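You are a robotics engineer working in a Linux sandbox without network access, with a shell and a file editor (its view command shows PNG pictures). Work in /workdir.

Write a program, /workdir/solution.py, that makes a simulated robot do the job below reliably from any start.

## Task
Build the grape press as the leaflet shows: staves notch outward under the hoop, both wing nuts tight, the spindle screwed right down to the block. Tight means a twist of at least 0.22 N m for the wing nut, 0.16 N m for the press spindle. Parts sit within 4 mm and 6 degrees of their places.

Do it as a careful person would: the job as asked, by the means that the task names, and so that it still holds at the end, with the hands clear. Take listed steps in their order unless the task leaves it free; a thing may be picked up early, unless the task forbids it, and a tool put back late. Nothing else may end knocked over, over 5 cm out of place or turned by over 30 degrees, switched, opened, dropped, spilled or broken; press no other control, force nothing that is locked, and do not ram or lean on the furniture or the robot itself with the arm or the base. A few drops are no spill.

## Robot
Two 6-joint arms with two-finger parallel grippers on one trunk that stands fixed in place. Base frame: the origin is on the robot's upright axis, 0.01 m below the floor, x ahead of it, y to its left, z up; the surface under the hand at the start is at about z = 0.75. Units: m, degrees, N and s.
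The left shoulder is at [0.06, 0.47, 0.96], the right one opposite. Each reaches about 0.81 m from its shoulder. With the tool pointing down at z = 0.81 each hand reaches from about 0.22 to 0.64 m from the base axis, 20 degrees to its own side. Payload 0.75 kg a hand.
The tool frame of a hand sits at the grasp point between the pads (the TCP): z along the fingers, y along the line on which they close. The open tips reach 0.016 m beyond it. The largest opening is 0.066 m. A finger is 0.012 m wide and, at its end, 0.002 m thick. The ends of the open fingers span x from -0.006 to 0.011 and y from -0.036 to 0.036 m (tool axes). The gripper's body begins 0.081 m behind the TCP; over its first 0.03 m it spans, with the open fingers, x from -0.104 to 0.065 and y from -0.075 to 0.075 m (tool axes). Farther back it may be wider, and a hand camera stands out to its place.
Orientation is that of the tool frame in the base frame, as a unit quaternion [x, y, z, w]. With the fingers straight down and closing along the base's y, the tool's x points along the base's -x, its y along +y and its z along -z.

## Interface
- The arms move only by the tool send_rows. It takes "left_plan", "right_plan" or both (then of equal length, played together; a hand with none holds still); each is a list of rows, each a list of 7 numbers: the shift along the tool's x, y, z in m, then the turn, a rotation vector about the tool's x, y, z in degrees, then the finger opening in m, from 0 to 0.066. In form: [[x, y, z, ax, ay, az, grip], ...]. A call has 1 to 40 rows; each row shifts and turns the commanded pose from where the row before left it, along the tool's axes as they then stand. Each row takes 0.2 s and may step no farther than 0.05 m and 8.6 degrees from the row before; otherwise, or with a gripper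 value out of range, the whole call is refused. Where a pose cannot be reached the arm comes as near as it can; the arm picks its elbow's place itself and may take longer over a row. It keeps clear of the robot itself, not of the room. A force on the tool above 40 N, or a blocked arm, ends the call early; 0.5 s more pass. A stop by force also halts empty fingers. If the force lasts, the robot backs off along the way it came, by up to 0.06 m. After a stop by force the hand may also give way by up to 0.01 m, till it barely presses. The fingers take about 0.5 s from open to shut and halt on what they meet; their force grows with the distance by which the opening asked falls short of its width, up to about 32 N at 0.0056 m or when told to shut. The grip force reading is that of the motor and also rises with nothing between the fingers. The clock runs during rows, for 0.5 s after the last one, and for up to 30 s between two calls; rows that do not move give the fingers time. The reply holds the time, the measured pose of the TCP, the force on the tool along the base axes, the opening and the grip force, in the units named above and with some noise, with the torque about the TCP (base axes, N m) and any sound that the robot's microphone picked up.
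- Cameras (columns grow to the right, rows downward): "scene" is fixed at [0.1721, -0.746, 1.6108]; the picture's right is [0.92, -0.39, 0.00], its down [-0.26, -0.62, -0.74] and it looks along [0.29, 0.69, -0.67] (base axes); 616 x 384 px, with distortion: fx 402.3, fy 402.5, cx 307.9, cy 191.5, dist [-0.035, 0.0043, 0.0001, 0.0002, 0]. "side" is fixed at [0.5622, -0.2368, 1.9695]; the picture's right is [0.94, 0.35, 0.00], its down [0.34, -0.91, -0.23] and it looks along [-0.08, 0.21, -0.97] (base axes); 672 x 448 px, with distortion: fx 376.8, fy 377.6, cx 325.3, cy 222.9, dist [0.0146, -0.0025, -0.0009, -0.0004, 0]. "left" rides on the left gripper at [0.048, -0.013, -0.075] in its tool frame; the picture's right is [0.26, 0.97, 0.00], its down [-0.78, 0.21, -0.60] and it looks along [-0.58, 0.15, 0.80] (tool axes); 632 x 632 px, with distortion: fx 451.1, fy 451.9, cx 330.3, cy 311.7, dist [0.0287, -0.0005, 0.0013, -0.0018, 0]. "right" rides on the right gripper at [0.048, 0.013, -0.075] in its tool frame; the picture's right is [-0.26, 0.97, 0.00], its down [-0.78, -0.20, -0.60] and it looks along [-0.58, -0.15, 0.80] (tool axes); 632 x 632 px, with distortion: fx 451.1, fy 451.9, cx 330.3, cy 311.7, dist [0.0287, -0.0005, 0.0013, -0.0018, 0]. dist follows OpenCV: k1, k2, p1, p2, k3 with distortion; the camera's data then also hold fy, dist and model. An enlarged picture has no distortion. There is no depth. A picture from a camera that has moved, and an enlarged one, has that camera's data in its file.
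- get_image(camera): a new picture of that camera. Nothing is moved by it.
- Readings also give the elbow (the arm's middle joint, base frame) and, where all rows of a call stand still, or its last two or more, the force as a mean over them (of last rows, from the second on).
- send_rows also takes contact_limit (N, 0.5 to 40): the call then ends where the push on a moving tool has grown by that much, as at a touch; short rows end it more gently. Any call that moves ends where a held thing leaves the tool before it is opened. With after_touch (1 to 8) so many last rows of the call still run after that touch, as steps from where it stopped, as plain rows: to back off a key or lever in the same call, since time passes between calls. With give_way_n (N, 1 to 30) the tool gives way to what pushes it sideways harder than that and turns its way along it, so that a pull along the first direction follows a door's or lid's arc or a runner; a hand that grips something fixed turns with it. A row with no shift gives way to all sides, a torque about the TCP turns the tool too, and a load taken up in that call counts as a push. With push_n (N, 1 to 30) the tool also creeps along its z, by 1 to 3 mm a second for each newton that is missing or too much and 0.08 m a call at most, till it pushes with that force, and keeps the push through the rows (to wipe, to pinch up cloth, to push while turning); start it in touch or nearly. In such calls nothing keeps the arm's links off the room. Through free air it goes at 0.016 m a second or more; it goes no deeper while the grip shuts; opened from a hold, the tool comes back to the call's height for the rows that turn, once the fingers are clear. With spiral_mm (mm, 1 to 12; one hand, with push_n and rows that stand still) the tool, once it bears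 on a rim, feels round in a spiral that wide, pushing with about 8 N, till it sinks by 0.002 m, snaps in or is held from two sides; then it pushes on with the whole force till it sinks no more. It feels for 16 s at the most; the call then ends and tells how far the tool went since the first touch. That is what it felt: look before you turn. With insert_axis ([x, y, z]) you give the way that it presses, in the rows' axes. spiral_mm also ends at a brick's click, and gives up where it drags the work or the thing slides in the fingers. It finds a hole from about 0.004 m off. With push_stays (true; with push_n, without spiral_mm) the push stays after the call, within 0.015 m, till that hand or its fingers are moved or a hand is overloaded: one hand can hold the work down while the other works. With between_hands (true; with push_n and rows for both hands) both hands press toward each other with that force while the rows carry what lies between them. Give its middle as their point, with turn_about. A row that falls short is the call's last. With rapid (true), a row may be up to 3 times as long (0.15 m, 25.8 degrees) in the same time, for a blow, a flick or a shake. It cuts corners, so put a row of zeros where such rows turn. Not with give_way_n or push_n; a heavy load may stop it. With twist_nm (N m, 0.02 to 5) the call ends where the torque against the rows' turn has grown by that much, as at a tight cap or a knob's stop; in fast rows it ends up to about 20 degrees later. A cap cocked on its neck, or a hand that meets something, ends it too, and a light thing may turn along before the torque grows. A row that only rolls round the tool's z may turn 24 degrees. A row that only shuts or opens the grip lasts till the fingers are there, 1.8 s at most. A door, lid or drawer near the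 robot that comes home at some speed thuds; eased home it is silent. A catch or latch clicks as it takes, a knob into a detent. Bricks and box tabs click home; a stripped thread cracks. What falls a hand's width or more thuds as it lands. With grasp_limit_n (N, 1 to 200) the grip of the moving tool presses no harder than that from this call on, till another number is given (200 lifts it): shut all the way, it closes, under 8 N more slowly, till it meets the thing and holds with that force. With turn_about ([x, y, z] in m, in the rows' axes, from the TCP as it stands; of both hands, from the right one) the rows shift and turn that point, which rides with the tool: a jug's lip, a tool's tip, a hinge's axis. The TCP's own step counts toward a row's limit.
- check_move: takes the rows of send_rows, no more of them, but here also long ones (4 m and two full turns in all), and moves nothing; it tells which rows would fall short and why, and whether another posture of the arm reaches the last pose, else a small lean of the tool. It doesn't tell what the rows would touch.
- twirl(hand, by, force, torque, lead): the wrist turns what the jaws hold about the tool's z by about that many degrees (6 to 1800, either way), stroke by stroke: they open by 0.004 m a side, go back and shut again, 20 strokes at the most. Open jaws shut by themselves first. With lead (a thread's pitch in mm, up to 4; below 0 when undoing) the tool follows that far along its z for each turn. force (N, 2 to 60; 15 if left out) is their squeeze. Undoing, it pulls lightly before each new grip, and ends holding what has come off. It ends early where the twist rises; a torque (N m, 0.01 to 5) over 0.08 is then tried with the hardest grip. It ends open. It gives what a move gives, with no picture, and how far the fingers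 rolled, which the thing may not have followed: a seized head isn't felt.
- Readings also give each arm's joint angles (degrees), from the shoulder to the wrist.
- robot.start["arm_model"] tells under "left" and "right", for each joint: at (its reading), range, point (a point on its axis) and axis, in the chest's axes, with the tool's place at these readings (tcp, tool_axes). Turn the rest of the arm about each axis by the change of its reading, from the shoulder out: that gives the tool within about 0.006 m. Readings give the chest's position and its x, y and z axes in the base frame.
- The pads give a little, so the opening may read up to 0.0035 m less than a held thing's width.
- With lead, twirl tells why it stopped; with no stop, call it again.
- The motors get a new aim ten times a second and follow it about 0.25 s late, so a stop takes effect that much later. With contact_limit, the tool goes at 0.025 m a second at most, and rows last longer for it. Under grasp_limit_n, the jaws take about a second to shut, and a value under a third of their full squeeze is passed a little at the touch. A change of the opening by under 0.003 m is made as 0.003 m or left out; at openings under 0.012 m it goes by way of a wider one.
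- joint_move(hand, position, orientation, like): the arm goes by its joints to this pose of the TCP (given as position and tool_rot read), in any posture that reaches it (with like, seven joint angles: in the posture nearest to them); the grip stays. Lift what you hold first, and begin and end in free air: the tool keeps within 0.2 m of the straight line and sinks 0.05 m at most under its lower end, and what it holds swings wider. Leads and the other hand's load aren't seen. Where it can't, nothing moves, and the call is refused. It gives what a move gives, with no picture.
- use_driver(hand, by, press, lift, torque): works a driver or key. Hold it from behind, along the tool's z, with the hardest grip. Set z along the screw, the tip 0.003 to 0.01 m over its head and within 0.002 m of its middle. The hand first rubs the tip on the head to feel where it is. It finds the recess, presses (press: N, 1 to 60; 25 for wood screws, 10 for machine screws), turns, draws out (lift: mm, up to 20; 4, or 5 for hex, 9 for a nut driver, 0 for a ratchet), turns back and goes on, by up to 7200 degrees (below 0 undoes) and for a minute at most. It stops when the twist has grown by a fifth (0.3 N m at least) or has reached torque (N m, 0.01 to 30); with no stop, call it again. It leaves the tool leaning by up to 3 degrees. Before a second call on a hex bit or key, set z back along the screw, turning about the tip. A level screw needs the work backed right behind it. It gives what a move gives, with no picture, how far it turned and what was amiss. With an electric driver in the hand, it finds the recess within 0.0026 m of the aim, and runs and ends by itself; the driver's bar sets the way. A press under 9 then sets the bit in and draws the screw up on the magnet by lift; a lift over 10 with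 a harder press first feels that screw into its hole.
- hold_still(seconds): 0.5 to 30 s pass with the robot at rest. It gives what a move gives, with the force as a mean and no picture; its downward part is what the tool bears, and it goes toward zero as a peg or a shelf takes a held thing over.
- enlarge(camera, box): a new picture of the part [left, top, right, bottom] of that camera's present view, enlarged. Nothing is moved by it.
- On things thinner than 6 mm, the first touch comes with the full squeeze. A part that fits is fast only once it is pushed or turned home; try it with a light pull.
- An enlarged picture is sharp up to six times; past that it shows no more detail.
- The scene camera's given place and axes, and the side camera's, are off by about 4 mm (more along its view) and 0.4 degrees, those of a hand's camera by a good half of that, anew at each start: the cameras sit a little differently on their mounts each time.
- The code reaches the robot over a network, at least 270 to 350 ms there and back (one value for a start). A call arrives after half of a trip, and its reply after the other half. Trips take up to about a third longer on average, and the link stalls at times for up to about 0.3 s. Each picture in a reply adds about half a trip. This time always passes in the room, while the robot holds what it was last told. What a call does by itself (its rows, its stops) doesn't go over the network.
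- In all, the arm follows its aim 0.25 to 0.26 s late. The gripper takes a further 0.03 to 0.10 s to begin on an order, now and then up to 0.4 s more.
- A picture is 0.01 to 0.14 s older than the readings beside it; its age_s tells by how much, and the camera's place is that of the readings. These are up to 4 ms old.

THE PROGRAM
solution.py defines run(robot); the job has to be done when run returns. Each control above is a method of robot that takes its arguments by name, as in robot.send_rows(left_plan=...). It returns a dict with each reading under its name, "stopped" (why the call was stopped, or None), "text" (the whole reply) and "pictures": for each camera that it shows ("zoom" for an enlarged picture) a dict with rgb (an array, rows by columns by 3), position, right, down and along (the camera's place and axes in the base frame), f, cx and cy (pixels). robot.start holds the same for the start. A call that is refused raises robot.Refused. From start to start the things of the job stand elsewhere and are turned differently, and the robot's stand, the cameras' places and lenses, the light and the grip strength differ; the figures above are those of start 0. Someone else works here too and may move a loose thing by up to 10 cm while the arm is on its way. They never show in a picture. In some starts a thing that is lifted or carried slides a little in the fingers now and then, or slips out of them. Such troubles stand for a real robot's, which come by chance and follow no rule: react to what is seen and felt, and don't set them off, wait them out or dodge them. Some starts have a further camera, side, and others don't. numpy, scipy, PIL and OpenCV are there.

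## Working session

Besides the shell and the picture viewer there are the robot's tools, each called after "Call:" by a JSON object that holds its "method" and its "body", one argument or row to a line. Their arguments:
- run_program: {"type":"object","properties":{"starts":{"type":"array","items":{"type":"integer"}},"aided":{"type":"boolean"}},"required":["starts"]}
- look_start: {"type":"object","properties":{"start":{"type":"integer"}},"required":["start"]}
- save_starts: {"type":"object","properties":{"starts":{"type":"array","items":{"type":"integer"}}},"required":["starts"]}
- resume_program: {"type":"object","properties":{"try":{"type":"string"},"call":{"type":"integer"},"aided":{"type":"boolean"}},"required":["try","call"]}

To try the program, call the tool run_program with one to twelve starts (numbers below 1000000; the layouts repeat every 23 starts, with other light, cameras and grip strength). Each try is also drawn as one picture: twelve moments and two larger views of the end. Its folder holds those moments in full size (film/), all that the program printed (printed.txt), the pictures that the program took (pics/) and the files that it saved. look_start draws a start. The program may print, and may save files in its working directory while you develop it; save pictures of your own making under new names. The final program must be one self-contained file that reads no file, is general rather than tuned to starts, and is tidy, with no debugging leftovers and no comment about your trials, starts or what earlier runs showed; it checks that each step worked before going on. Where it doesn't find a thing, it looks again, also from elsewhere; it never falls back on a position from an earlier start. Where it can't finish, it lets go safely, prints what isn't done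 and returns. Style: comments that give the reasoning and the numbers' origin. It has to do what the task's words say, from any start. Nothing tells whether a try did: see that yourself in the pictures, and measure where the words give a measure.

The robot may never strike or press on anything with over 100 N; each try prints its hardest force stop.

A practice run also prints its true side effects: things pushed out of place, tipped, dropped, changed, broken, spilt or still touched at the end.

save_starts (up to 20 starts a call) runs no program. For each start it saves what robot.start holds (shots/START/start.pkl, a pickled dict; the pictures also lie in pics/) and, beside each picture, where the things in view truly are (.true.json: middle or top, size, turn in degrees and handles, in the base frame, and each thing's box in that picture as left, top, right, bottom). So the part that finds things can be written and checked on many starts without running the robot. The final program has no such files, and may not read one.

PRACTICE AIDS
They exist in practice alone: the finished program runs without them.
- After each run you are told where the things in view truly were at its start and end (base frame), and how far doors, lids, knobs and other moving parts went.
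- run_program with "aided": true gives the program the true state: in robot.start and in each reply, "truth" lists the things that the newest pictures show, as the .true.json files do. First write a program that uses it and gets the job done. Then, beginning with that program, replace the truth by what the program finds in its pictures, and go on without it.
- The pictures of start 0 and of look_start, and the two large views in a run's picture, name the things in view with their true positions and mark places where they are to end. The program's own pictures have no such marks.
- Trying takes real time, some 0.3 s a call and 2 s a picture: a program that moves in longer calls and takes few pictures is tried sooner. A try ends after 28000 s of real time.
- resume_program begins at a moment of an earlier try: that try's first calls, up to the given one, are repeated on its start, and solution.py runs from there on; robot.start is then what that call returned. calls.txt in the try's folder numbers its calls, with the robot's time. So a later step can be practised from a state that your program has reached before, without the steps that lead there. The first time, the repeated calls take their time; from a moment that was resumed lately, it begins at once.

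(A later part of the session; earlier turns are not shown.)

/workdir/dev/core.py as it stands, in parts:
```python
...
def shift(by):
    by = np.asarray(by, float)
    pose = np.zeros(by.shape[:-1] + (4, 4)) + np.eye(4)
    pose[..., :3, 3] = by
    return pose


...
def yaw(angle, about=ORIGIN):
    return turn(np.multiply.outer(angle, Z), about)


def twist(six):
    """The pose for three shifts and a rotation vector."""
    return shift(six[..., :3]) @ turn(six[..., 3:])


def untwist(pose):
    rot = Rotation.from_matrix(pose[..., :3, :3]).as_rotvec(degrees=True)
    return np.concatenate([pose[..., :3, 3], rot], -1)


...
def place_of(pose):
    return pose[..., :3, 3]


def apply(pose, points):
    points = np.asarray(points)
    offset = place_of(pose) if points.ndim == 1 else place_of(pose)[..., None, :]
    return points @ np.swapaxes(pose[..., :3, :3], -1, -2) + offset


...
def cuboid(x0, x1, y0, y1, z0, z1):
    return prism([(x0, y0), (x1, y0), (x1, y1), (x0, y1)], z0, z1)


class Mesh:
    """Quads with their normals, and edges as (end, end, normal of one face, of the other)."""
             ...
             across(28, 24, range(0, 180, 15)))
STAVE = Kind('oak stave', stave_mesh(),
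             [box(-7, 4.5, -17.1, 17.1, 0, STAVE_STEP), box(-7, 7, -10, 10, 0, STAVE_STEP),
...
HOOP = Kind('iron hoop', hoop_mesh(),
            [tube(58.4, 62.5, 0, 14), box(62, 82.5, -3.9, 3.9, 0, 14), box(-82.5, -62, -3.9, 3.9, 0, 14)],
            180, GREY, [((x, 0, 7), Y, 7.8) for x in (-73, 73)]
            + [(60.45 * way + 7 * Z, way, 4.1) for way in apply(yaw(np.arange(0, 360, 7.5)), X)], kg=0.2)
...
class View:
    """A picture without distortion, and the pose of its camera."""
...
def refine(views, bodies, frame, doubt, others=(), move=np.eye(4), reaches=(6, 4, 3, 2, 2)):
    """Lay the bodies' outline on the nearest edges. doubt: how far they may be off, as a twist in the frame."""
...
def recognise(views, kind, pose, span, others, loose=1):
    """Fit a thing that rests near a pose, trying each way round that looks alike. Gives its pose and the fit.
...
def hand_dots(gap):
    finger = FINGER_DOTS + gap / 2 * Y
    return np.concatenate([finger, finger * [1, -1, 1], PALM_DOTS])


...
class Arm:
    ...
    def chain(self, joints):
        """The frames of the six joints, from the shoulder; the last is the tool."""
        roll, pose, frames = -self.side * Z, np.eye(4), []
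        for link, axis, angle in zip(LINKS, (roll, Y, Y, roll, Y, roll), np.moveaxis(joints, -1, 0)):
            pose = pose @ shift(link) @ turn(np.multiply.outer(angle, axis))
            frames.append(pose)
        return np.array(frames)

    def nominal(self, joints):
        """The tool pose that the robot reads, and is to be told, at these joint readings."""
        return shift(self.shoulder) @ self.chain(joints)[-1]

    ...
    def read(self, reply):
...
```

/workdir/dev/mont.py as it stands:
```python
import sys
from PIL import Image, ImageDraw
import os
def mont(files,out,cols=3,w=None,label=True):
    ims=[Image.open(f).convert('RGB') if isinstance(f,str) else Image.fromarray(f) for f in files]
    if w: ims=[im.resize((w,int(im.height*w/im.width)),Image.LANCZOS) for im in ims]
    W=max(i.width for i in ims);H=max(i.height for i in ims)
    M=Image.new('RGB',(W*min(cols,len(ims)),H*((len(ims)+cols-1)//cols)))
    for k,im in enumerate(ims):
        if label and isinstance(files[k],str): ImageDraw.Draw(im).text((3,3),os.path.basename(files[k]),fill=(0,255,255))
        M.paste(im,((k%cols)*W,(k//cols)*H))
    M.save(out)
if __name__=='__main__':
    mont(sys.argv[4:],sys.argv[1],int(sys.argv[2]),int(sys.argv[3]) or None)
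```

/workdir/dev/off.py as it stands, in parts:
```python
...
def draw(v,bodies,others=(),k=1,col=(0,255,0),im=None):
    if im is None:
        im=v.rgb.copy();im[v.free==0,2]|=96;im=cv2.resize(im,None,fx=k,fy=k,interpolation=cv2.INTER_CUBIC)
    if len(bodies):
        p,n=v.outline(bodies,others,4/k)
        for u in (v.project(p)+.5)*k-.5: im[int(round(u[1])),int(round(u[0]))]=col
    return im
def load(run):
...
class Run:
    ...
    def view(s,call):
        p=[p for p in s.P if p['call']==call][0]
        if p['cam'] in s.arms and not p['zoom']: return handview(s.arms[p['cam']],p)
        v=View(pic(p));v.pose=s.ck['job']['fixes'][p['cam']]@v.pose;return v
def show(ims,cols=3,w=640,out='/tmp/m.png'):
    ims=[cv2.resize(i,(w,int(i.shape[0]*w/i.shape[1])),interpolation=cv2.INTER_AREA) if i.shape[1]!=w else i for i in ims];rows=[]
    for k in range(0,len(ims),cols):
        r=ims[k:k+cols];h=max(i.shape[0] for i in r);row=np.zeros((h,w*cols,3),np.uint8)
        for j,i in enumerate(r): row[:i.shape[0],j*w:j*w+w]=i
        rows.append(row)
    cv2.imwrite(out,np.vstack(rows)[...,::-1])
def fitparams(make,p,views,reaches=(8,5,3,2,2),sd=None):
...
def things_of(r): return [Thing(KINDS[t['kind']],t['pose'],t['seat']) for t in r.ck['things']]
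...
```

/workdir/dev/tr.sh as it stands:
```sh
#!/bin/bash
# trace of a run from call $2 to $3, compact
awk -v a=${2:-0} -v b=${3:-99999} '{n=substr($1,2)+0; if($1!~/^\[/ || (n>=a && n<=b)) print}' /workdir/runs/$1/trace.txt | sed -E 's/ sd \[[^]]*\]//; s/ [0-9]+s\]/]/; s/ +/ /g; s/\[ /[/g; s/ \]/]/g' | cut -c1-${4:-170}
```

View /tmp/m.png

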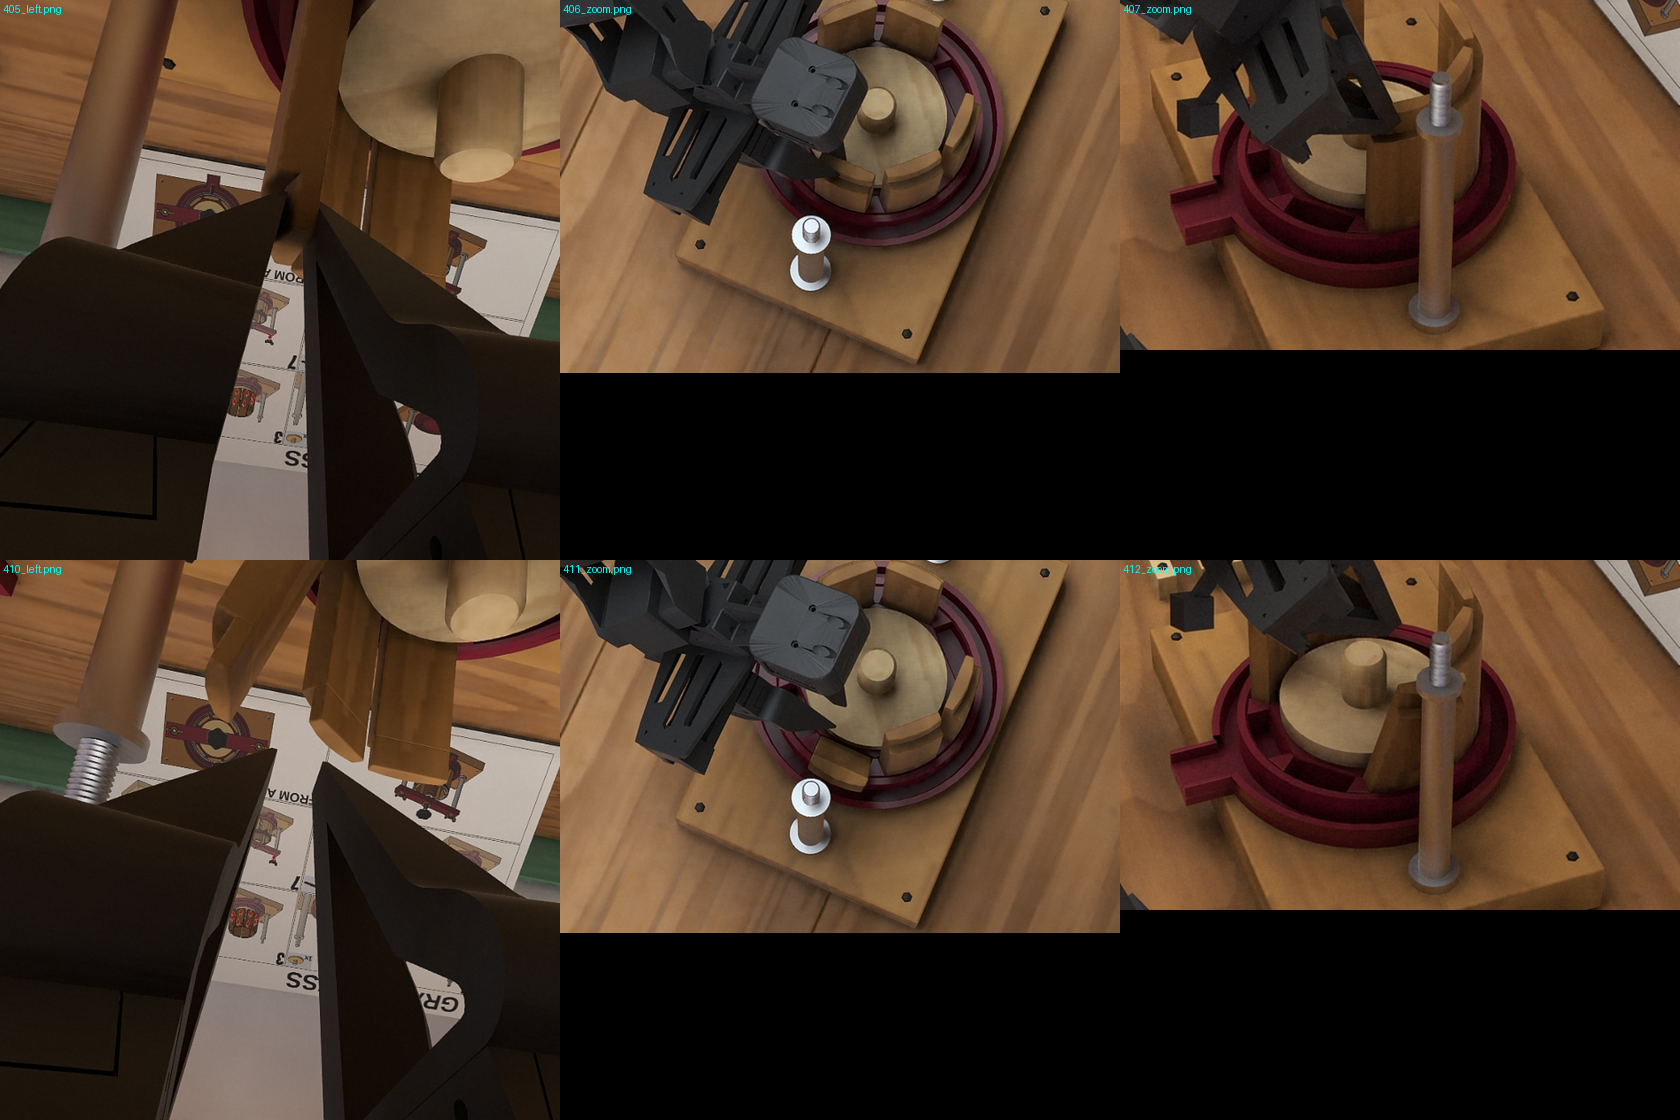

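```bash
cd /workdir; for s in 1 3 5; do echo == $s; dev/tr.sh 026_start$s | grep -E "TAKE|put |SEAT F|LOST|STOCK|SLIDE|END|!" | sed -E 's/\(\[.*//; s/oak stave/st/; s/send_rows stopped in//; s/; the comm.*//' | cut -c1-120 | awk '/put True/{printf " >%s", $4; next} {printf "\n%s", $0}' | head -48; echo; done
```

```text
== 1

[98] STOCK 52 cpu 147
[104] TAKE pressing plate right 24 [0. 0. 28.] tilt 40 cost 0.3 goal 18 at [-72.1 -193.9 0.8 0.3 -2.3]  >13
[136] TAKE st left 34.2 [-4.3 0. 89.] tilt 50 cost 4.7 goal 7 at [-61.1 511.1 0.1 0.2 -41.1]  >36
[194] TAKE st left 34.2 [-4.3 0. 89.] tilt 30 cost 6.1 goal 3 at [-76.3 217.3 -0.1 0.2 -167.2]  >28
[239] TAKE st left 8.0 [-3. -6. 88.5] tilt 40 cost 6.2 goal 5 at [45.2 343. -0.3 0.2 -179.6]  >18
[274] TAKE st left 8.0 [-3. 6. 88.5] tilt 40 cost 6.1 goal 4 at [44.9 277.9 -0.6 0.2 179.4]  >19
[310] TAKE st left 8.0 [-3. -6. 88.5] tilt 40 cost 9.9 goal 2 at [-197.7 469.6 -0.4 0.3 -164.6]  >25
[353] TAKE st left 13.6 [-0.4 -9. 73.] tilt 30 cost 12.5 goal None at [45.2 212.5 -0.6 0.2 179.8]  >14
[384] TAKE st right 34.2 [-4.3 0. 89.] tilt 50 cost 4.4 goal 0 at [-252.8 34.8 0.3 0.3 118.4]  >19
[423] TAKE st left 34.2 [-1.5 0. 74.] tilt 30 cost 12.2 goal None at [-250.7 260.2 0.4 0.1 -103.6]  >12
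[452] TAKE st right 8.0 [-3. 0. 88.5] tilt 30 cost 4.2 goal 6 at [-255.3 34.7 -0.8 0.2 13.5]  >26
[498] TAKE st left 13.6 [-0.4 -9. 73.] tilt 30 cost 13.4 goal None at [-162.2 264.6 -0.6 0.2 141.3]  >8
[523] TAKE st right 34.2 [-4.3 0. 89.] tilt 40 cost 5.4 goal 1 at [-255.3 34.2 -0. 0.4 104.]  >18
[560] TAKE iron hoop left 4.1 [36.8 48. 7.] tilt 30 cost 8.2 goal None at [179.9 319.9 1.1 0.3 59.2] 
[563] LOST iron hoop [179.9 319.9 1.1 0.3 59.2] check_place
[577] STOCK 14 cpu 193
[581] TAKE iron hoop left 4.1 [42.7 42.7 7.] tilt 50 cost 9.9 goal None at [243.3 301.3 0.4 0.3 60.3] 
[587] SLIDE 1 3.7217019807407725 3.6348382164418833
[593] ! send_rows left hand out of reach, approached as far as the arm can: row 2 (row 2: the arm would meet the robot's
[594] ! send_rows left hand out of reach, approached as far as the arm can: row 3 (row 3: the arm would meet the robot's
[610] ! send_rows left hand out of reach, approached as far as the arm can: row 4 (row 4: the arm would meet the robot's
[875] put False 285
[884] LOST iron hoop [-249.6 118.1 0. 0. 101.] inspect
[898] STOCK 14 cpu 207
[904] TAKE iron hoop right 7.8 [-73. 0. 7.] tilt 30 cost 0.2 goal 0 at [-223. 136.8 0.4 0.3 101.7]  >36
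[958] TAKE pressing block right 45.6 [0. 0. 68.] tilt 30 cost 0.3 goal 23 at [92. -160.9 0.2 0.2 -8.3]  >14
[989] TAKE press beam right 32 [0. 0. 20.5] tilt 40 cost 3.1 goal 0 at [172.9 -283.8 0.2 0.3 1.4] 
[998] SLIDE 3 3.886839817208748 3.618578473960628
[1002] !  row 19 (right hand): the held thing left the tool
[1002] LOST press beam [4.1 -8.9 249.4 0.4 1.2] send
[1016] STOCK 14 cpu 227
[1020] LOST press spindle [64.5 -283. 6.6 74.9 -63.8] inspect
[1034] STOCK 14 cpu 244
[1038] TAKE press beam right 32 [0. 0. 20.5] tilt 50 cost 12.2 goal None at [72.5 -98.5 30. 0.6 131.8] 
[1053] SLIDE 4 3.9454478845946443 3.5933899931910345
[1054] LOST press beam [32.2 -122.7 35.7 1.3 132.6] send
[1068] STOCK 14 cpu 255
[1070] END real 2328 cpu 256
== 3

[98] STOCK 52 cpu 159
[104] TAKE pressing plate right 24 [0. 0. 28.] tilt 30 cost 0.2 goal 0 at [144.5 -80.7 0.2 0.2 6.7]  >10
[134] TAKE st left 13.6 [-0.4 -9. 73.] tilt 40 cost 5.2 goal 5 at [-45.3 213.5 0.2 0.1 -179.5]  >19
[170] TAKE st left 34.2 [-4.3 0. 89.] tilt 30 cost 5.3 goal 3 at [-210.3 316.1 0.1 0.4 -101.4]  >19
[206] TAKE st left 8.0 [-3. 6. 88.5] tilt 40 cost 5.1 goal 4 at [46. 340.2 -1.1 0.4 179.3]  >25
[252] TAKE st left 34.2 [-1.5 0. 74.] tilt 30 cost 9.1 goal None at [53.1 490.5 0.2 0.3 -106.6]  >7
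[276] TAKE st right 34.2 [-1.5 0. 74.] tilt 30 cost 1.0 goal 7 at [-201.7 80.9 -0.7 0.1 4.4]  >19
[315] TAKE st left 34.2 [-4.3 0. 89.] tilt 30 cost 8.4 goal None at [-110.5 346.9 0.6 0.2 100.4]  >9
[340] TAKE st right 8.0 [-3. 0. 88.5] tilt 30 cost 0.3 goal 6 at [-203. 76.6 -0.1 0.3 17.7]  >18
[378] TAKE st left 13.6 [-0.4 9. 73.] tilt 30 cost 8.2 goal None at [45.6 275.8 -1.3 0.3 179.]  >14
[410] TAKE st right 34.2 [-4.3 0. 89.] tilt 30 cost 0.1 goal 1 at [-201.1 79.4 0.5 0. 107.4]  >18
[447] TAKE st left 8.0 [-3. -6. 88.5] tilt 50 cost 5.1 goal 2 at [-86.9 427.3 -0.5 0.3 -142.2]  >17
[481] TAKE st left 13.6 [-0.4 -9. 73.] tilt 30 cost 8.3 goal None at [45.8 211.3 -0.5 0.3 179.3]  >7
[503] TAKE st right 8.0 [-3. 6. 88.5] tilt 30 cost 0.2 goal 0 at [-202.1 80.1 -0.8 0.1 -99.3]  >22
[545] TAKE iron hoop left 4.1 [-42.7 42.7 7.] tilt 40 cost 8.7 goal None at [207.5 318.4 1.2 0.4 80.9]  >12
[572] ! send_rows right hand out of reach, approached as far as the arm can: row 5 (row 5: the arm would meet the robot'
[573] LOST iron hoop [-203. 76.1 0. 0. 4.7] inspect
[587] STOCK 14 cpu 210
[590] ! send_rows right hand out of reach, approached as far as the arm can: row 5 (row 5: the arm would meet the robot'
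[591] LOST iron hoop [-202.8 80.2 0.4 1. 5.3] inspect
[605] STOCK 14 cpu 213
[608] ! send_rows right hand out of reach, approached as far as the arm can: row 5 (row 5: the arm would meet the robot'
[609] LOST iron hoop [-202.8 80.2 0.4 0.9 5.4] inspect
[623] STOCK 14 cpu 218
[626] ! send_rows right hand out of reach, approached as far as the arm can: row 5 (row 5: the arm would meet the robot'
[627] LOST iron hoop [-202.8 80.2 0.4 0.9 5.4] inspect
[641] STOCK 14 cpu 221
[644] ! send_rows right hand out of reach, approached as far as the arm can: row 5 (row 5: the arm would meet the robot'
[645] LOST iron hoop [-202.8 80.2 0.3 0.9 5.3] inspect
[659] STOCK 14 cpu 225
[662] ! send_rows right hand out of reach, approached as far as the arm can: row 5 (row 5: the arm would meet the robot'
[663] LOST iron hoop [-202.8 80.2 0.3 1. 5.4] inspect
[677] STOCK 14 cpu 229
[680] ! send_rows right hand out of reach, approached as far as the arm can: row 5 (row 5: the arm would meet the robot'
[681] LOST iron hoop [-202.7 80.2 0.4 0.9 5.4] inspect
[695] STOCK 14 cpu 232
[698] ! send_rows right hand out of reach, approached as far as the arm can: row 5 (row 5: the arm would meet the robot'
[699] LOST iron hoop [-202.7 80.2 0.4 1. 5.3] inspect
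[713] STOCK 14 cpu 236
[715] END real 1607 cpu 236
== 5

[98] STOCK 52 cpu 173
[104] TAKE pressing plate right 24 [0. 0. 28.] tilt 60 cost 1.9 goal 5 at [-157.2 -278.9 0.3 0.1 -15.8]  >11
[135] TAKE st left 34.2 [-4.3 0. 89.] tilt 30 cost 1.5 goal 7 at [107.7 436. 1.1 0.3 -39.4]  >16
[169] TAKE st left 34.2 [-1.5 0. 74.] tilt 31 cost 1.5 goal 4 at [-84.8 246.8 0.6 0.7 -155.3]  >17
[203] TAKE st left 13.6 [-0.4 -9. 73.] tilt 30 cost 1.5 goal 0 at [-44.7 276.9 -0.4 0.2 179.8]  >23
[245] TAKE st left 8.0 [-3. 6. 88.5] tilt 30 cost 1.6 goal 2 at [-31.4 156.8 -0.8 0. -9.7]  >16
[278] TAKE st left 8.0 [-3. -6. 88.5] tilt 30 cost 1.5 goal 3 at [45.1 342. -0.9 0.2 -179.8]  >20
[316] TAKE st left 8.0 [-3. -6. 88.5] tilt 30 cost 1.6 goal 6 at [44.4 278. -0.5 0.1 -179.8]  >22
[357] TAKE st left 8.0 [-3. 6. 88.5] tilt 30 cost 1.6 goal 5 at [44.7 212.8 -0.6 0.1 179.7]  >19
[394] TAKE st left 8.0 [-3. 6. 88.5] tilt 10 cost 2.2 goal 1 at [-83.7 371.9 -1. 0.2 -63.9]  >17
[428] TAKE iron hoop left 7.8 [73. 0. 7.] tilt 30 cost 0.2 goal 1 at [142.5 258.9 1.2 0.1 88.1]  >12
[461] TAKE pressing block right 45.6 [0. 0. 68.] tilt 50 cost 1.3 goal 5 at [-45.8 -221.1 0.3 0.1 6.]  >31
[509] TAKE press beam right 32 [0. 0. 20.5] tilt 50 cost 8.5 goal 0 at [184.5 -386.4 -0.7 0.4 5.6] 
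[523] SLIDE 6 3.951421425935578 3.5906287720342047
[529] !  row 3 (right hand): the force on the tool passed its limit at 40 N (the readings are from after the stop)
[530] !  row 3 (right hand): the force on the tool passed its limit at 40 N (the readings are from after the stop)
[531] !  row 6 (right hand): the force on the tool passed its limit at 40 N (the readings are from after the stop)
[532] !  row 4 (right hand): the force on the tool passed its limit at 40 N (the readings are from after the stop)
[533] !  row 3 (right hand): the force on the tool passed its limit at 40 N (the readings are from after the stop)
[534] !  row 3 (right hand): the force on the tool passed its limit at 40 N (the readings are from after the stop)
[541] !  row 2 (right hand): the force on the tool passed its limit at 40 N (the readings are from after the stop)
[542] !  row 3 (right hand): the force on the tool passed its limit at 40 N (the readings are from after the stop)
[544] !  row 2 (right hand): the force on the tool passed its limit at 40 N (the readings are from after the stop)
[547] !  row 2 (right hand): the force on the tool passed its limit at 40 N (the readings are from after the stop)
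[548] !  row 3 (right hand): the force on the tool passed its limit at 40 N (the readings are from after the stop)
[549] !  row 3 (right hand): the force on the tool passed its limit at 40 N (the readings are from after the stop)
[550] !  row 5 (right hand): the force on the tool passed its limit at 40 N (the readings are from after the stop)
[552] !  row 2 (right hand): the force on the tool passed its limit at 40 N (the readings are from after the stop)
[553] !  row 5 (right hand): the force on the tool passed its limit at 40 N (the readings are from after the stop)
[566] !  row 3 (right hand): the force on the tool passed its limit at 40 N (the readings are from after the stop)
[571] !  row 2 (right hand): the force on the tool passed its limit at 40 N (the readings are from after the stop)
[572] !  row 5 (right hand): the force on the tool passed its limit at 40 N (the readings are from after the stop)
[573] !  row 4 (right hand): the force on the tool passed its limit at 40 N (the readings are from after the stop)
[574] !  row 4 (right hand): the force on the tool passed its limit at 40 N (the readings are from after the stop)
[575] !  row 4 (right hand): the force on the tool passed its limit at 40 N (the readings are from after the stop)
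[577] !  row 2 (right hand): the force on the tool passed its limit at 40 N (the readings are from after the stop)
[581] !  row 3 (right hand): the force on the tool passed its limit at 40 N (the readings are from after the stop)
[583] !  row 3 (right hand): the force on the tool passed its limit at 40 N (the readings are from after the stop)
[585] !  row 2 (right hand): the force on the tool passed its limit at 40 N (the readings are from after the stop)
[586] !  row 4 (right hand): the force on the tool passed its limit at 40 N (the readings are from after the stop)
[589] !  row 3 (right hand): the force on the tool passed its limit at 40 N (the readings are from after the stop)
[596] !  row 3 (right hand): the force on the tool passed its limit at 40 N (the readings are from after the stop)
[605] !  row 3 (right hand): the force on the tool passed its limit at 40 N (the readings are from after the stop)
[606] !  row 3 (right hand): the force on the tool passed its limit at 40 N (the readings are from after the stop)
[608] !  row 2 (right hand): the force on the tool passed its limit at 40 N (the readings are from after the stop)
[609] !  row 4 (right hand): the force on the tool passed its limit at 40 N (the readings are from after the stop)
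[610] !  row 3 (right hand): the force on the tool passed its limit at 40 N (the readings are from after the stop)
```

```bash
cd /workdir; grep -h "meet" runs/026_start*/trace.txt | cut -c1-420 | sed -n '1,4p'; dev/tr.sh 026_start1 581 660 140 | grep -v '!' ; dev/tr.sh 026_start1 989 1002 150
```

```text
[593 1002s]   ! send_rows left hand out of reach, approached as far as the arm can: row 2 (row 2: the arm would meet the robot's body; short by 0.004 m and 0.0 degrees)
[594 1004s]   ! send_rows left hand out of reach, approached as far as the arm can: row 3 (row 3: the arm would meet the robot's body; short by 0.003 m and 0.0 degrees)
[610 1030s]   ! send_rows left hand out of reach, approached as far as the arm can: row 4 (row 4: the arm would meet the robot's body; short by 0.008 m and 1.0 degrees)
[572 998s]   ! send_rows right hand out of reach, approached as far as the arm can: row 5 (row 5: the arm would meet the robot's body; short by 0.01 m and 4.0 degrees)
[581] inspected iron hoop [243.3 301.3 0.4 0.3 60.3]
[581] TAKE iron hoop left 4.1 [42.7 42.7 7.] tilt 50 cost 9.9 goal None at [243.3 301.3 0.4 0.3 60.3] ([0.771, 0.275, 0.756], -29.0, 0, [0.7
[582] settle True 0 [-1.5 -0.7 1.4 0.1 0.5 -0.3] q [16.9 60.3 55.3 -48.5 30.7 66.]
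[583] check_place sup 0.73 n 328 [2.3 1.3 -1. -0.2 -0.2 -0.5]
[584] settle True 1 [-0.4 0.7 -0.5 -0.1 0.2 0.1] q [16.5 64.4 53.3 -51.8 28.6 69.8]
[585] check_place sup 0.86 n 247 [-1.9 -0.9 1.2 0.1 0.3 0.3]
[586] settle True 1 [-0.6 -0.1 -0.7 -0.1 0.4 0.3] q [16.8 64.2 53.3 -50.9 29.7 69.4]
[587] grip 0 gap 5.5
[587] SLIDE 1 3.7217019807407725 3.6348382164418833
[590] check_hold sup 0.51 n 232 [-0.2 -0.4 -1.1 -0.1 0.3 1.]
[590] check_hold sup 0.94 n 239 [-0. 0.7 -1. 1.9 -0.1 2.3]
[590] PUT iron hoop [-223.6 154.3 0. 0. 103.9] gap 5.5
[600] settle False 8 [0.3 -7.6 10.7 -0.5 1.8 -2.2] q [74.3 43.7 88.4 -24.6 85.5 141.2]
[601] check_hold sup 0.95 n 240 [-0.1 0. 0.1 -0.2 -0. 0.3]
[601] check_hold sup 0.95 n 238 [-0.1 0. 0.2 -0.1 -0. 0.4]
[609] settle False 8 [-0. -7.2 10.4 -0.2 2.1 -2.6] q [74.4 43.6 88.7 -24.8 85.4 141.1]
[617] settle False 8 [0.1 -15.5 20. -1.2 3.1 -4.1] q [74.4 43.7 88. -24.8 84.3 139.6]
[618] lower [-15.4 3.9 22.8 3. 1.2 -3.8]
[619] check_hold sup 0.96 n 240 [-0. 0. 0. -0.1 0. 0.2]
[619] check_hold sup 0.95 n 238 [-0.1 0. 0.1 -0. 0. 0.2]
[619] misfit [15.9 22.6 3.4 3.9]
[627] settle False 8 [0.9 -16.1 24. -2.4 1.8 -3.1] q [74.5 42.8 88.3 -24.9 84.4 141.5]
[628] check_hold sup 0.95 n 240 [-0. 0. 0.1 -0. 0. 0.]
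[628] check_hold sup 0.95 n 239 [-0.1 0. 0.1 0. 0. 0.1]
[636] settle False 8 [1.4 -15.5 25.1 -2.5 1.7 -2.7] q [74.4 43.1 88.2 -24.8 84.2 141.9]
[637] lower [-16.4 3.5 24.2 2.6 1.6 -3.1]
[638] check_hold sup 0.95 n 240 [0. -0. -0. -0. 0. 0.1]
[638] check_hold sup 0.95 n 242 [0. -0. -0.1 -0. 0. 0.]
[638] misfit [16.8 24.2 3.1 3.1]
[646] settle False 8 [1. -15. 23.7 -2.4 1.7 -2.9] q [74.5 42.8 88.5 -24.9 84.2 141.8]
[647] check_hold sup 0.95 n 242 [0. 0. 0. -0.1 0. -0.]
[647] check_hold sup 0.94 n 240 [0. 0. 0. -0. 0. -0.]
[655] settle False 8 [1.6 -15.3 24.7 -2.3 1.6 -2.7] q [74.5 43.3 88.1 -24.9 84.4 142.]
[656] lower [-14.5 3.2 24.2 2.6 1.4 -3.1]
[657] check_hold sup 0.13 n 242 [-0. 0.1 -0.5 0. -0.1 0.1]
[657] check_hold sup 0.91 n 272 [4.5 0.2 -0. -2.2 0.3 -0.7]
[657] misfit [15.5 19.9 3.7 0.9]
[989] inspected press beam [172.9 -283.8 0.2 0.3 1.4]
[989] TAKE press beam right 32 [0. 0. 20.5] tilt 40 cost 3.1 goal 0 at [172.9 -283.8 0.2 0.3 1.4] ([0.709, -0.31, 0.76], 92.0, 0, [0.749, 0.771])
[991] settle True 1 [-0.6 -0.1 -2. -0.2 0.5 0.1] q [7.8 52.2 64.5 34.8 29.8 -46.4]
[992] check_place sup 0.84 n 447 [0.5 0.1 -0.2 0.1 -0.2 0.1]
[993] settle True 1 [1.8 -0.3 1.1 0.3 -0.5 0.2] q [7.6 55. 64.6 40. 26.6 -52.1]
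[994] check_place sup 0.78 n 445 [0.7 0. 0.2 0.3 0. 0.4]
[997] settle True 3 [0.8 -0.4 0.9 -0.1 -0.3 -0.2] q [7.6 55. 64.5 39.8 26.8 -51.9]
[998] grip 0 gap 30.7
[998] SLIDE 3 3.886839817208748 3.618578473960628
[1001] check_hold sup 0.77 n 409 [-0.2 -0.5 0.3 -0. -0.4 0.2]
[1001] check_hold sup 0.77 n 410 [-0.2 -0.5 0.3 -0. -0.4 0.2]
[1001] PUT press beam [0. 0. 165.3 0. 0.] gap 30.7
[1002] ! send_rows stopped in row 19 (right hand): the held thing left the tool; the commanded pose is now the measured one
[1002] LOST press beam [4.1 -8.9 249.4 0.4 1.2] send
```

```bash
cd /workdir; dev/tr.sh 026_start5 509 696 130 | grep -v '!' | awk '!(/check_hold/ && prev==$1){print} {prev=/check_hold/?$1:""}'
```

```text
[509] inspected press beam [184.5 -386.4 -0.7 0.4 5.6]
[509] TAKE press beam right 32 [0. 0. 20.5] tilt 50 cost 8.5 goal 0 at [184.5 -386.4 -0.7 0.4 5.6] ([0.718, -0.266, 0.761], 102.0,
[511] settle True 1 [-0.5 -1.3 -0.4 -0.2 0.2 -0.1] q [10.4 56.3 61.9 56.3 29. -76.5]
[512] check_place sup 0.76 n 395 [-0.8 -0.7 1.7 -0.3 0.2 -0.3]
[513] settle True 1 [0.5 -0.2 1.3 0.1 -0.1 0.2] q [10.4 59.2 61.1 59.8 27.9 -80.4]
[514] check_place sup 0.77 n 431 [0.3 0.5 -0.6 0.1 -0.1 0.3]
[522] settle False 8 [0.4 0.6 1.6 -0. 0.1 0.5] q [10.4 59.5 60.5 59.2 28.5 -80.1]
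[523] grip 0 gap 30.8
[523] SLIDE 6 3.951421425935578 3.5906287720342047
[526] check_hold sup 0.81 n 417 [-0. -0.1 0.6 -0.4 -0.1 -0.1]
[526] PUT press beam [-0. 0. 165.3 0. 0.] gap 30.8
[535] settle False 8 [0.3 0.1 -4.4 -0.3 0.5 -0.1] q [57.5 48.3 41.4 -23.1 45.6 29.1]
[538] check_hold sup 0.76 n 580 [0. 0.1 -0.1 -0.5 -0.6 -0.]
[543] settle True 5 [0.8 -0. -1.1 0.2 -0.1 -0.3] q [57.7 48.3 40.9 -24. 46.2 29.9]
[551] settle False 8 [-0.1 -0.2 -5.5 -0.5 0.5 -0.2] q [57.7 49. 42.1 -24.2 45.2 30.4]
[552] lower [-0.2 0.1 -6.2 -0.3 0.5 -0.2]
[553] lower [0.1 0. 15.3 -0.2 0.3 -0.4]
[556] check_hold sup 0.69 n 555 [-0.1 0.1 0. 0. -0.9 -0.2]
[556] misfit [0.5 15.4 0.6 0.3]
[557] settle True 1 [-0.1 0.8 -1.7 0.1 -0.1 0.] q [57.7 49.1 40.8 -23.3 46.3 29.5]
[560] check_hold sup 0.77 n 568 [-0.2 -0.3 -0.3 -0.1 -0. 0.]
[564] settle True 4 [-0. 0.1 0.3 0. -0.3 0.] q [57.7 49. 41.1 -23.8 46.1 29.8]
[565] lower [-0.7 0.4 -10.7 -0.8 0.5 0.1]
[566] lower [-0.6 -0.4 10.8 -1. 0.5 0.1]
[569] check_hold sup 0.70 n 543 [0.1 0.2 0.3 0.2 -0.1 -0.]
[569] misfit [0.6 10.5 1.1 0.]
[577] settle False 8 [-0.9 -1.4 -17.1 -1.2 0.9 0.1] q [57.5 50.2 40.7 -22.5 46.9 28.7]
[580] check_hold sup 0.71 n 551 [-0. -0. 0.2 0.1 -1.1 -0.]
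[588] settle False 8 [0.4 0.3 1.2 0.3 0. -0.3] q [57.4 50.1 38.2 -21.5 48.7 28.1]
[589] lower [1.6 0.3 4.1 0.4 -0.4 -0.3]
[589] settle True 0 [1.5 0.5 -1.9 0.5 -0.3 -0.3] q [57.4 50.1 38.4 -21.9 48.3 28.4]
[592] check_hold sup 0.76 n 571 [-0. 0. 0.3 0.1 -0. -0.2]
[594] settle True 2 [0.4 -0.1 0.3 0. -0.2 -0.1] q [57.4 50.1 38.4 -21.6 48.6 28.]
[595] lower [-0.8 -0. -7.4 -0.3 0.2 0.2]
[596] lower [-0.8 -1. 11.9 -0.7 0.4 0.3]
[599] check_hold sup 0.71 n 549 [-0. 0. 0. 0.3 -0.6 0.1]
[599] misfit [1.1 11.8 0.5 0.]
[600] settle True 1 [-0.7 1.6 0.1 0.3 0.1 0.3] q [57.3 50.5 36.7 -19.7 49.9 26.3]
[603] check_hold sup 0.76 n 570 [0. -0.4 -0.1 -0.3 -0. -0.]
[604] settle True 1 [0.3 -0.5 -1.2 -0.5 0.2 -0.2] q [57.5 51.2 35.8 -20.7 51.1 27.]
[605] lower [0.6 -0.9 -1.2 -0.6 0.2 -0.2]
[612] settle True 7 [0.2 -0.3 -1.2 -0.3 -0. -0.] q [57.4 51. 35.8 -20.6 51. 26.7]
[615] check_hold sup 0.74 n 567 [-0.4 0.1 0.2 -0.1 -1.2 -0.2]
[623] settle False 8 [-1.1 -0.7 -5.8 -0.3 0.4 -0.] q [57.2 52.1 34.4 -19.4 52.6 26.1]
[624] lower [0.5 1.7 2.3 0.3 -0.3 0.3]
[627] settle True 3 [0.3 0. -0.5 0. -0.1 0.] q [57.3 52.2 33. -19.4 53.4 25.8]
[630] check_hold sup 0.76 n 569 [-0.1 0.1 0.4 -0.1 -0.1 -0.1]
[638] settle False 8 [-0.9 -0.7 -0.8 -0.2 0.3 -0.2] q [57.5 52.6 32.5 -19.5 54.1 26.2]
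[639] lower [-0.5 -0.7 2. -0.3 0. -0.2]
[641] settle True 2 [-0.7 1. -1. -0.1 0.1 0.1] q [57.4 52.6 32.1 -19.3 54.2 25.7]
[644] check_hold sup 0.72 n 562 [0. 0.1 0.5 -0.1 -0.3 -0.3]
[652] settle False 8 [-1. -1. -11.8 -0.6 0.4 0.1] q [57.4 52. 35.2 -19.7 52.6 26.7]
[653] lower [-0.9 -0.9 -11.1 -0.5 0.5 0.1]
[654] lower [1. 0.6 0.1 -0.1 -0.1 -0.1]
[657] check_hold sup 0.73 n 544 [-0.1 -0. 0. -0.1 0.1 0.1]
[657] misfit [1.2 0.2 0.1 0.]
[657] put True 131
[658] grip 36.1 gap 35.6
[662] misfit [1.6 -0.2 0.7 0.]
[662] SEAT True 136
[662] CKPT press beam real 1467 cpu 222
[666] inspected wing nut [-30.7 -354.9 -0.1 0.2 72.9]
[666] TAKE wing nut right 19.4 [0. 0. 7.] tilt 50 cost 2.2 goal 9 at [-30.7 -354.9 -0.1 0.2 72.9] ([0.501, -0.259, 0.761], 79.0, 0
[668] settle True 1 [0. -0.4 0.2 -0.1 -0.6 -0.1] q [7.6 37.8 104.6 73.7 49.2 -131.5]
[669] check_place sup 0.55 n 171 [-0.5 -1.3 0.8 -0.1 0.1 -1.]
[670] settle True 1 [0.4 0.6 -0.3 0.1 0. -0.] q [7.6 41.8 103.9 76.7 48.2 -134.8]
[671] check_place sup 0.65 n 157 [-0.1 -0.2 0.1 0. 0.1 -1.1]
[672] settle True 1 [0.7 -0.3 -0.7 0.2 0.4 0.6] q [7.5 41.8 104. 76.6 48.2 -134.1]
[673] grip 0 gap 18.4
[675] check_hold sup 0.71 n 125 [-0.2 -0.4 -0.1 -0.5 -1. 0.]
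[677] settle True 1 [1.1 -0.2 0.1 -0.2 -0.1 -0.2] q [35.1 39.7 60.6 45.6 55.2 -71.8]
[680] check_hold sup 0.66 n 276 [-0.5 -0.2 1.3 -0.2 0.5 -0.1]
[687] settle True 7 [0. 0.6 0.1 0.4 -0.3 0.2] q [34.9 39.4 63. 48.1 53.7 -74.9]
[688] lower [-0.9 0.1 0.5 -0.1 -0.1 0.2]
[690] swing right 95 {'press': 2} False gap 17.6 tq [0.1 -0.2 0.3]
[694] check_hold sup 0.24 n 76 [-0. 0.7 -0.4 -0. -0.9 -0.7]
[694] misfit [2.5 1.1 11.4 85.2]
[695] LOST wing nut [-2.4 -105.9 248.7 10.5 -14.2] send
```

```bash
cd /workdir; rm -f /tmp/m.png; dev/py -c "
from off import *
r=Run('026_start3');v=r.view(591);a=r.arms['right'];T=things_of(r)
p=r.base@shift([-202.8,80.2,.4])@yaw(5.3)
q,f=recognise([v],HOOP,p,12,[t.body for t in T if t.kind is not HOOP]);print(f.support,f.count,a.joints,untwist(inv(p)@q))
for j,arm in ((a.joints,a),(np.array([74.3,43.7,88.4,-24.6,85.5,141.2]),r.arms['left'])):
  d=apply(arm.nominal(j),hand_dots(66));k=d[:,0].argmin();print(d[k],hand_dots(66)[k],norm(d[:,:2],axis=1).min(),place_of(shift(arm.shoulder)@arm.chain(j))[2:])
r5=Run('026_start5')
show([draw(v,[(HOOP.mesh,p)])]+[r5.view(c).rgb for c in (678,680,692,693,694)],3,520)
"; grep -n "arm_model" -A3 runs/026_start3/calls.txt | head -3
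```

```text
0.11848648 447 [ 87.67  26.98 106.18 -53.31  46.7  109.  ] [ 3.51  5.19 -0.43 -0.07  0.2  -4.4 ]
[ 32.47 -46.31 997.76] [  28.   28. -225.] 56.559764340776994 [[  67.68 -280.98 1200.33]
 [  73.6  -135.22 1063.51]
 [  76.56  -62.33  995.11]
 [ 194.66  -26.61  838.08]]
[134.89  96.49 857.97] [  28.   75. -105.] 145.02171916427943 [[ 127.74  229.02 1135.75]
 [ 167.89   86.16 1001.66]
 [ 187.97   14.73  934.62]
 [ 238.06  142.8   789.81]]
```

View /tmp/m.png

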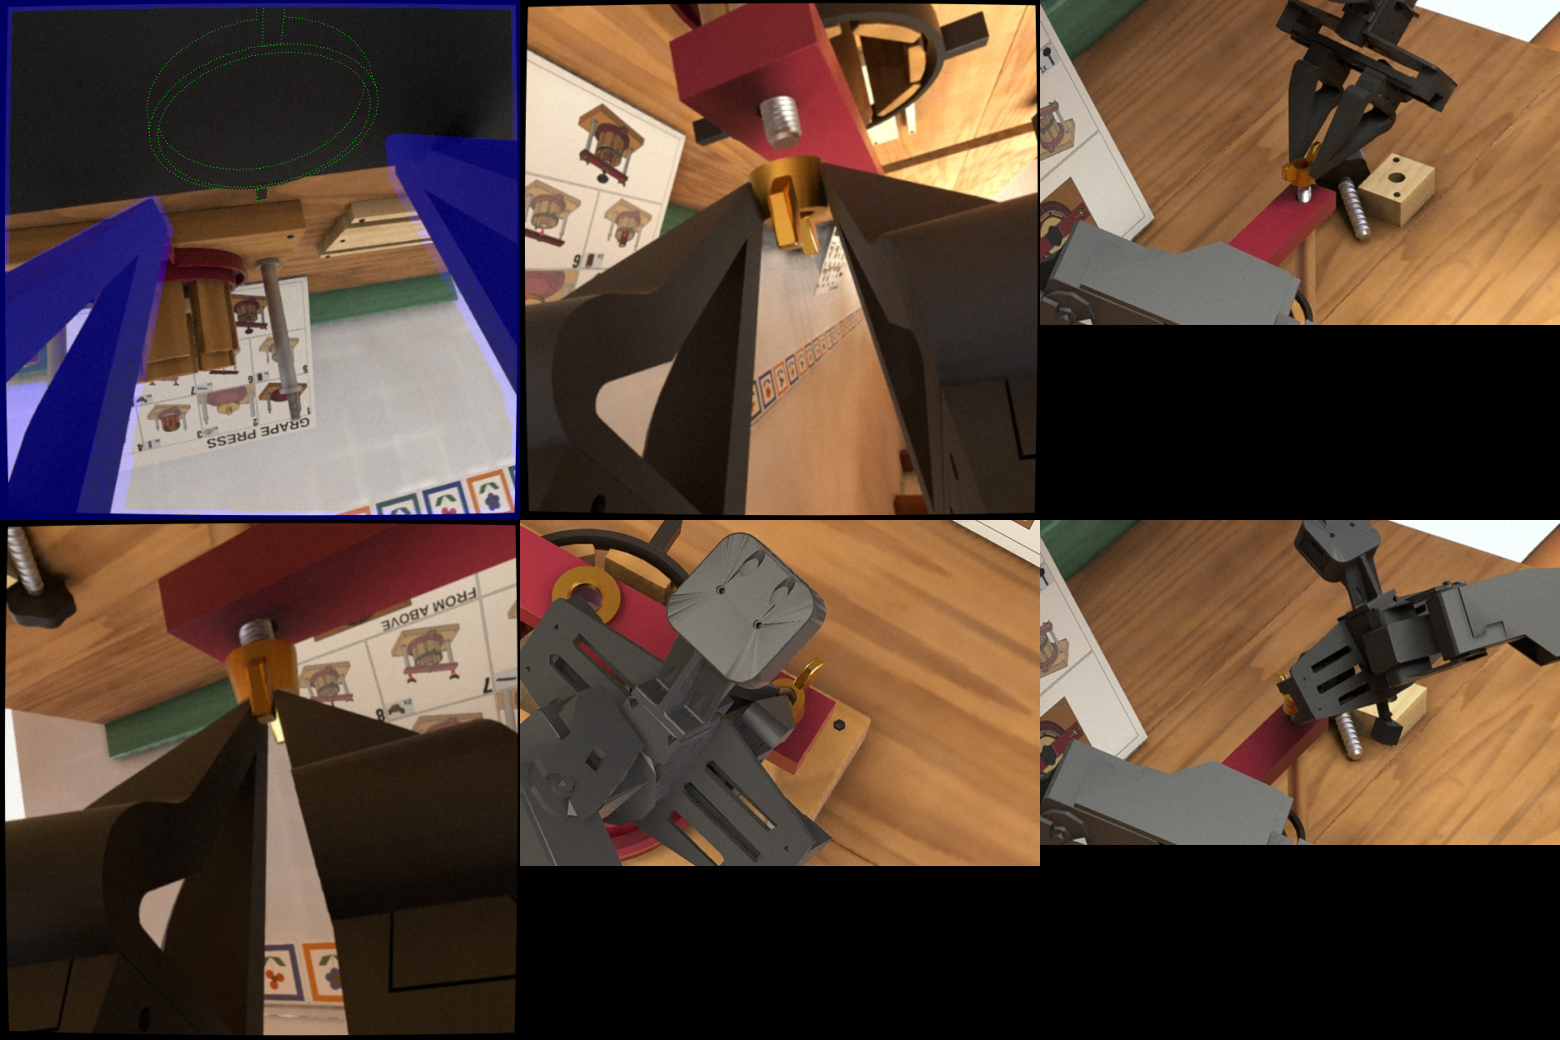

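```bash
cd /workdir; rm -f /tmp/m.png; cat > dev/t1.py <<'EOF'
from off import *
V=[]
for s in (0,1,2,3,5,7,9,11,13,20):
    st=pickle.load(open(f'/workdir/shots/{s}/start.pkl','rb'))
    V+=[View(st['pictures'][c]) for c in('side','scene')]
mk=lambda p,k:([(Mesh([cuboid(p[0],p[1],p[2],p[3],p[5],p[4])]),np.eye(4))],())
p=[-200,160,-600,600,830,810]
import itertools
best=[]
for x,z in itertools.product(range(120,260,10),range(760,850,10)):
    f=refine(V,mk([-200,x,-500,500,z,z-1],0)[0],np.eye(4),[.1]*6,reaches=(2,));best.append((f.support,x,z))
print(sorted(best)[-4:]);_,x,z=max(best)
p=fitparams(mk,[-x,x,-580,580,z,z-20],V,(20,12,8,5,3,2),[60]*6)
show([draw(v,mk(p,0)[0]) for v in V[:6]],3,560)
EOF
dev/py t1.py
```

```text
[(np.float32(0.2783525), 180, 770), (np.float32(0.27873385), 180, 780), (np.float32(0.30343562), 180, 840), (np.float32(0.30633098), 180, 830)]
sup 0.35 p [-191.1   179.06 -600.36  600.69  838.32  836.09] sd [0.58 0.11 0.37 0.24 0.39 0.62]
```

View /tmp/m.png

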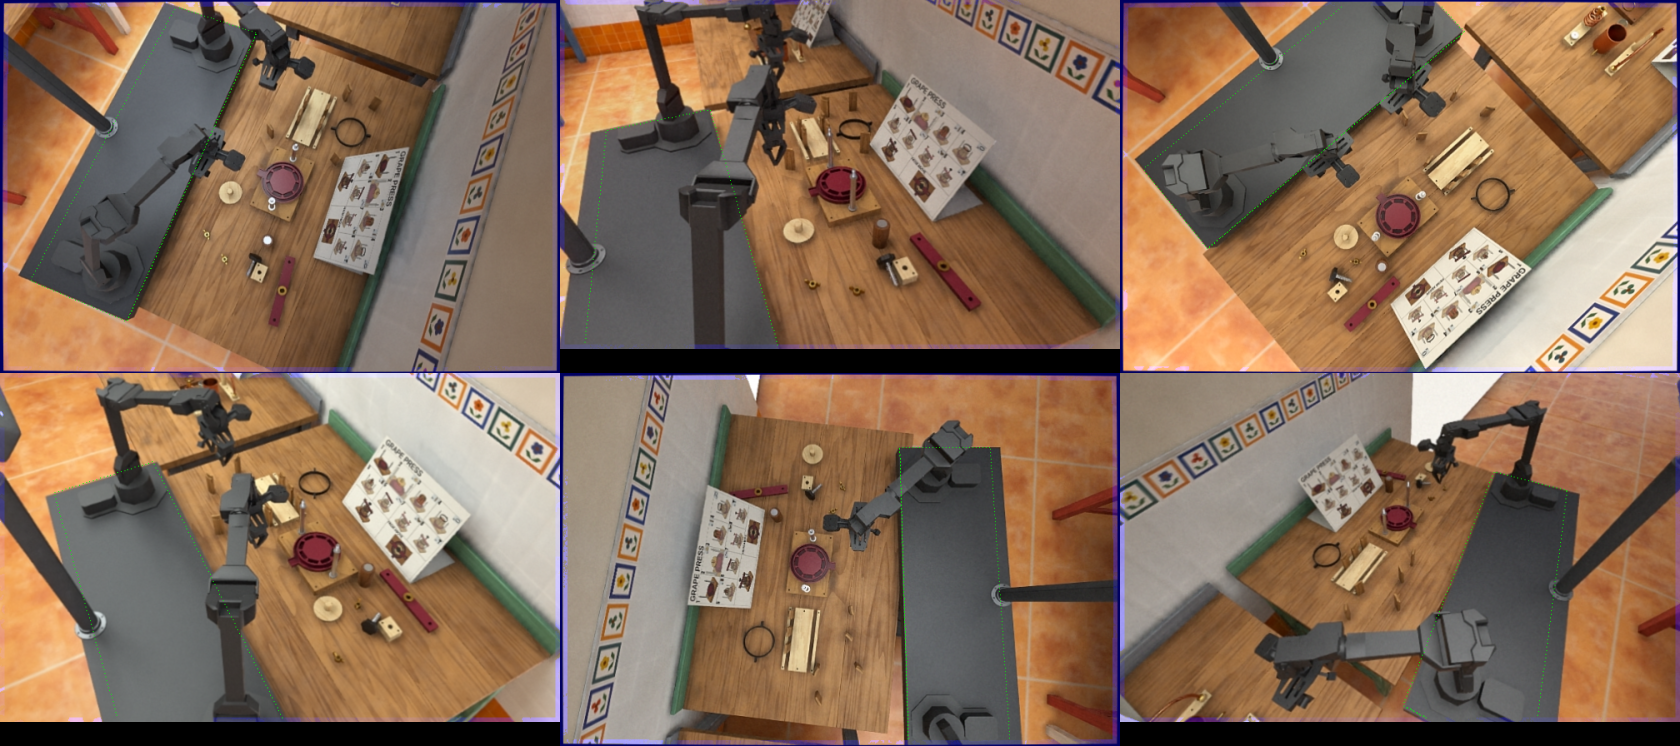

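```bash
cd /workdir; rm -f /tmp/m.png; cat > dev/t1.py <<'EOF'
from off import *
r=Run('026_start1');a=r.arms['right']
for n,k,q,i in r.L:
    if i in(1000,1002):
        print(i,q['clock'],[l for l in q['text'].split('\n') if not l.startswith(('left','chest'))])
a.read(r.L[1001][2]);T=a.nominal(a.joints)
for row in r.L[1002][1]['right_plan']:
    T=T@twist(np.r_[np.array(row[:3])*1000,row[3:6]]);print(place_of(inv(r.base)@T).round(),end=' ')
print(sorted(int(f.split('_')[-1][:-4]) for f in glob.glob('/workdir/runs/026_start1/ck*')))
show([r.view(c).rgb for c in [p['call'] for p in r.P if 994<=p['call']<1012][:6]],3,520)
EOF
dev/py t1.py
```

```text
1000 1771.1 ['clock: 1771.1', 'right_position: [0.6683, -0.3335, 0.8255]', 'right_tool_rot: [-0.234, 0.907, 0.113, 0.331]', 'right_contact_force: [-0.4, 0.2, -13.8]', 'right_torque: [0.02, -0.25, -0.25]', 'right_finger_gap: 0.0307', 'right_gripper_force: 30.9', 'right_joint angles: [7.4, 43.4, 0.0, 78.9, 41.4, 25.5, -54.3]', 'right_elbow: [0.3071, -0.438, 1.1369]', "right joints allow a turn about the tool's z of: [230.0, -120.0]"]
1002 1777.0 ['clock: 1777.0', 'right_position: [0.5313, -0.048, 1.0329]', 'right_tool_rot: [-0.243, 0.91, 0.118, 0.314]', 'right_contact_force: [-9.0, -8.1, -6.0]', 'right_torque: [0.17, -0.39, 0.06]', 'right_finger_gap: 0.0', 'right_gripper_force: 23.5', 'right_joint angles: [43.4, 31.5, 0.0, 58.0, -6.2, 51.8, 15.5]', 'right_elbow: [0.2112, -0.328, 1.1849]', "right joints allow a turn about the tool's z of: [160.0, -190.0]", 'stopped in row 19 (right hand): the held thing left the tool; the commanded pose is now the measured one']Traceback (most recent call last):
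  File "/workdir/dev/t1.py", line 6, in <module>
    a.read(r.L[1001][2]);T=a.nominal(a.joints)
    ~~~~~~^^^^^^^^^^^^^^
  File "/workdir/dev/core.py", line 747, in read
    joints = np.delete(get('joint angles'), 2)
                       ~~~^^^^^^^^^^^^^^^^
  File "/workdir/dev/core.py", line 745, in get
    return np.array(reply[f'{self.name}_{what}'], float)
                    ~~~~~^^^^^^^^^^^^^^^^^^^^^^^
KeyError: 'right_joint angles'
```

View /tmp/m.png

```text
The path /tmp/m.png does not exist. Please provide a valid path.
```

```bash
cd /workdir; sed -i 's/r.L\[1001\]\[2\]/r.L[1000][2]/; s/if i in(1000,1002)/if 0/' dev/t1.py; dev/py t1.py; grep -h -i "sound\|thud" runs/026_start*/trace.txt | cut -c1-200 | head
```

```text
[ 114. -306.   80.] [ 114. -306.   88.] [ 114. -306.   96.] [ 114. -306.  103.] [ 114. -305.  111.] [ 114. -305.  118.] [ 114. -305.  126.] [ 114. -305.  134.] [ 114. -305.  141.] [ 112. -287.  147.] [ 105. -254.  158.] [  97. -214.  176.] [  80. -177.  187.] [  68. -139.  210.] [  47. -106.  222.] [ 30. -72. 248.] [  6. -43. 263.] [-10. -19. 287.] [-20.  -9. 294.] [-21.  -8. 261.] [-22.  -7. 228.] [-22.  -7. 228.] [98, 130, 190, 235, 270, 306, 349, 416, 492, 554, 954, 985]
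```

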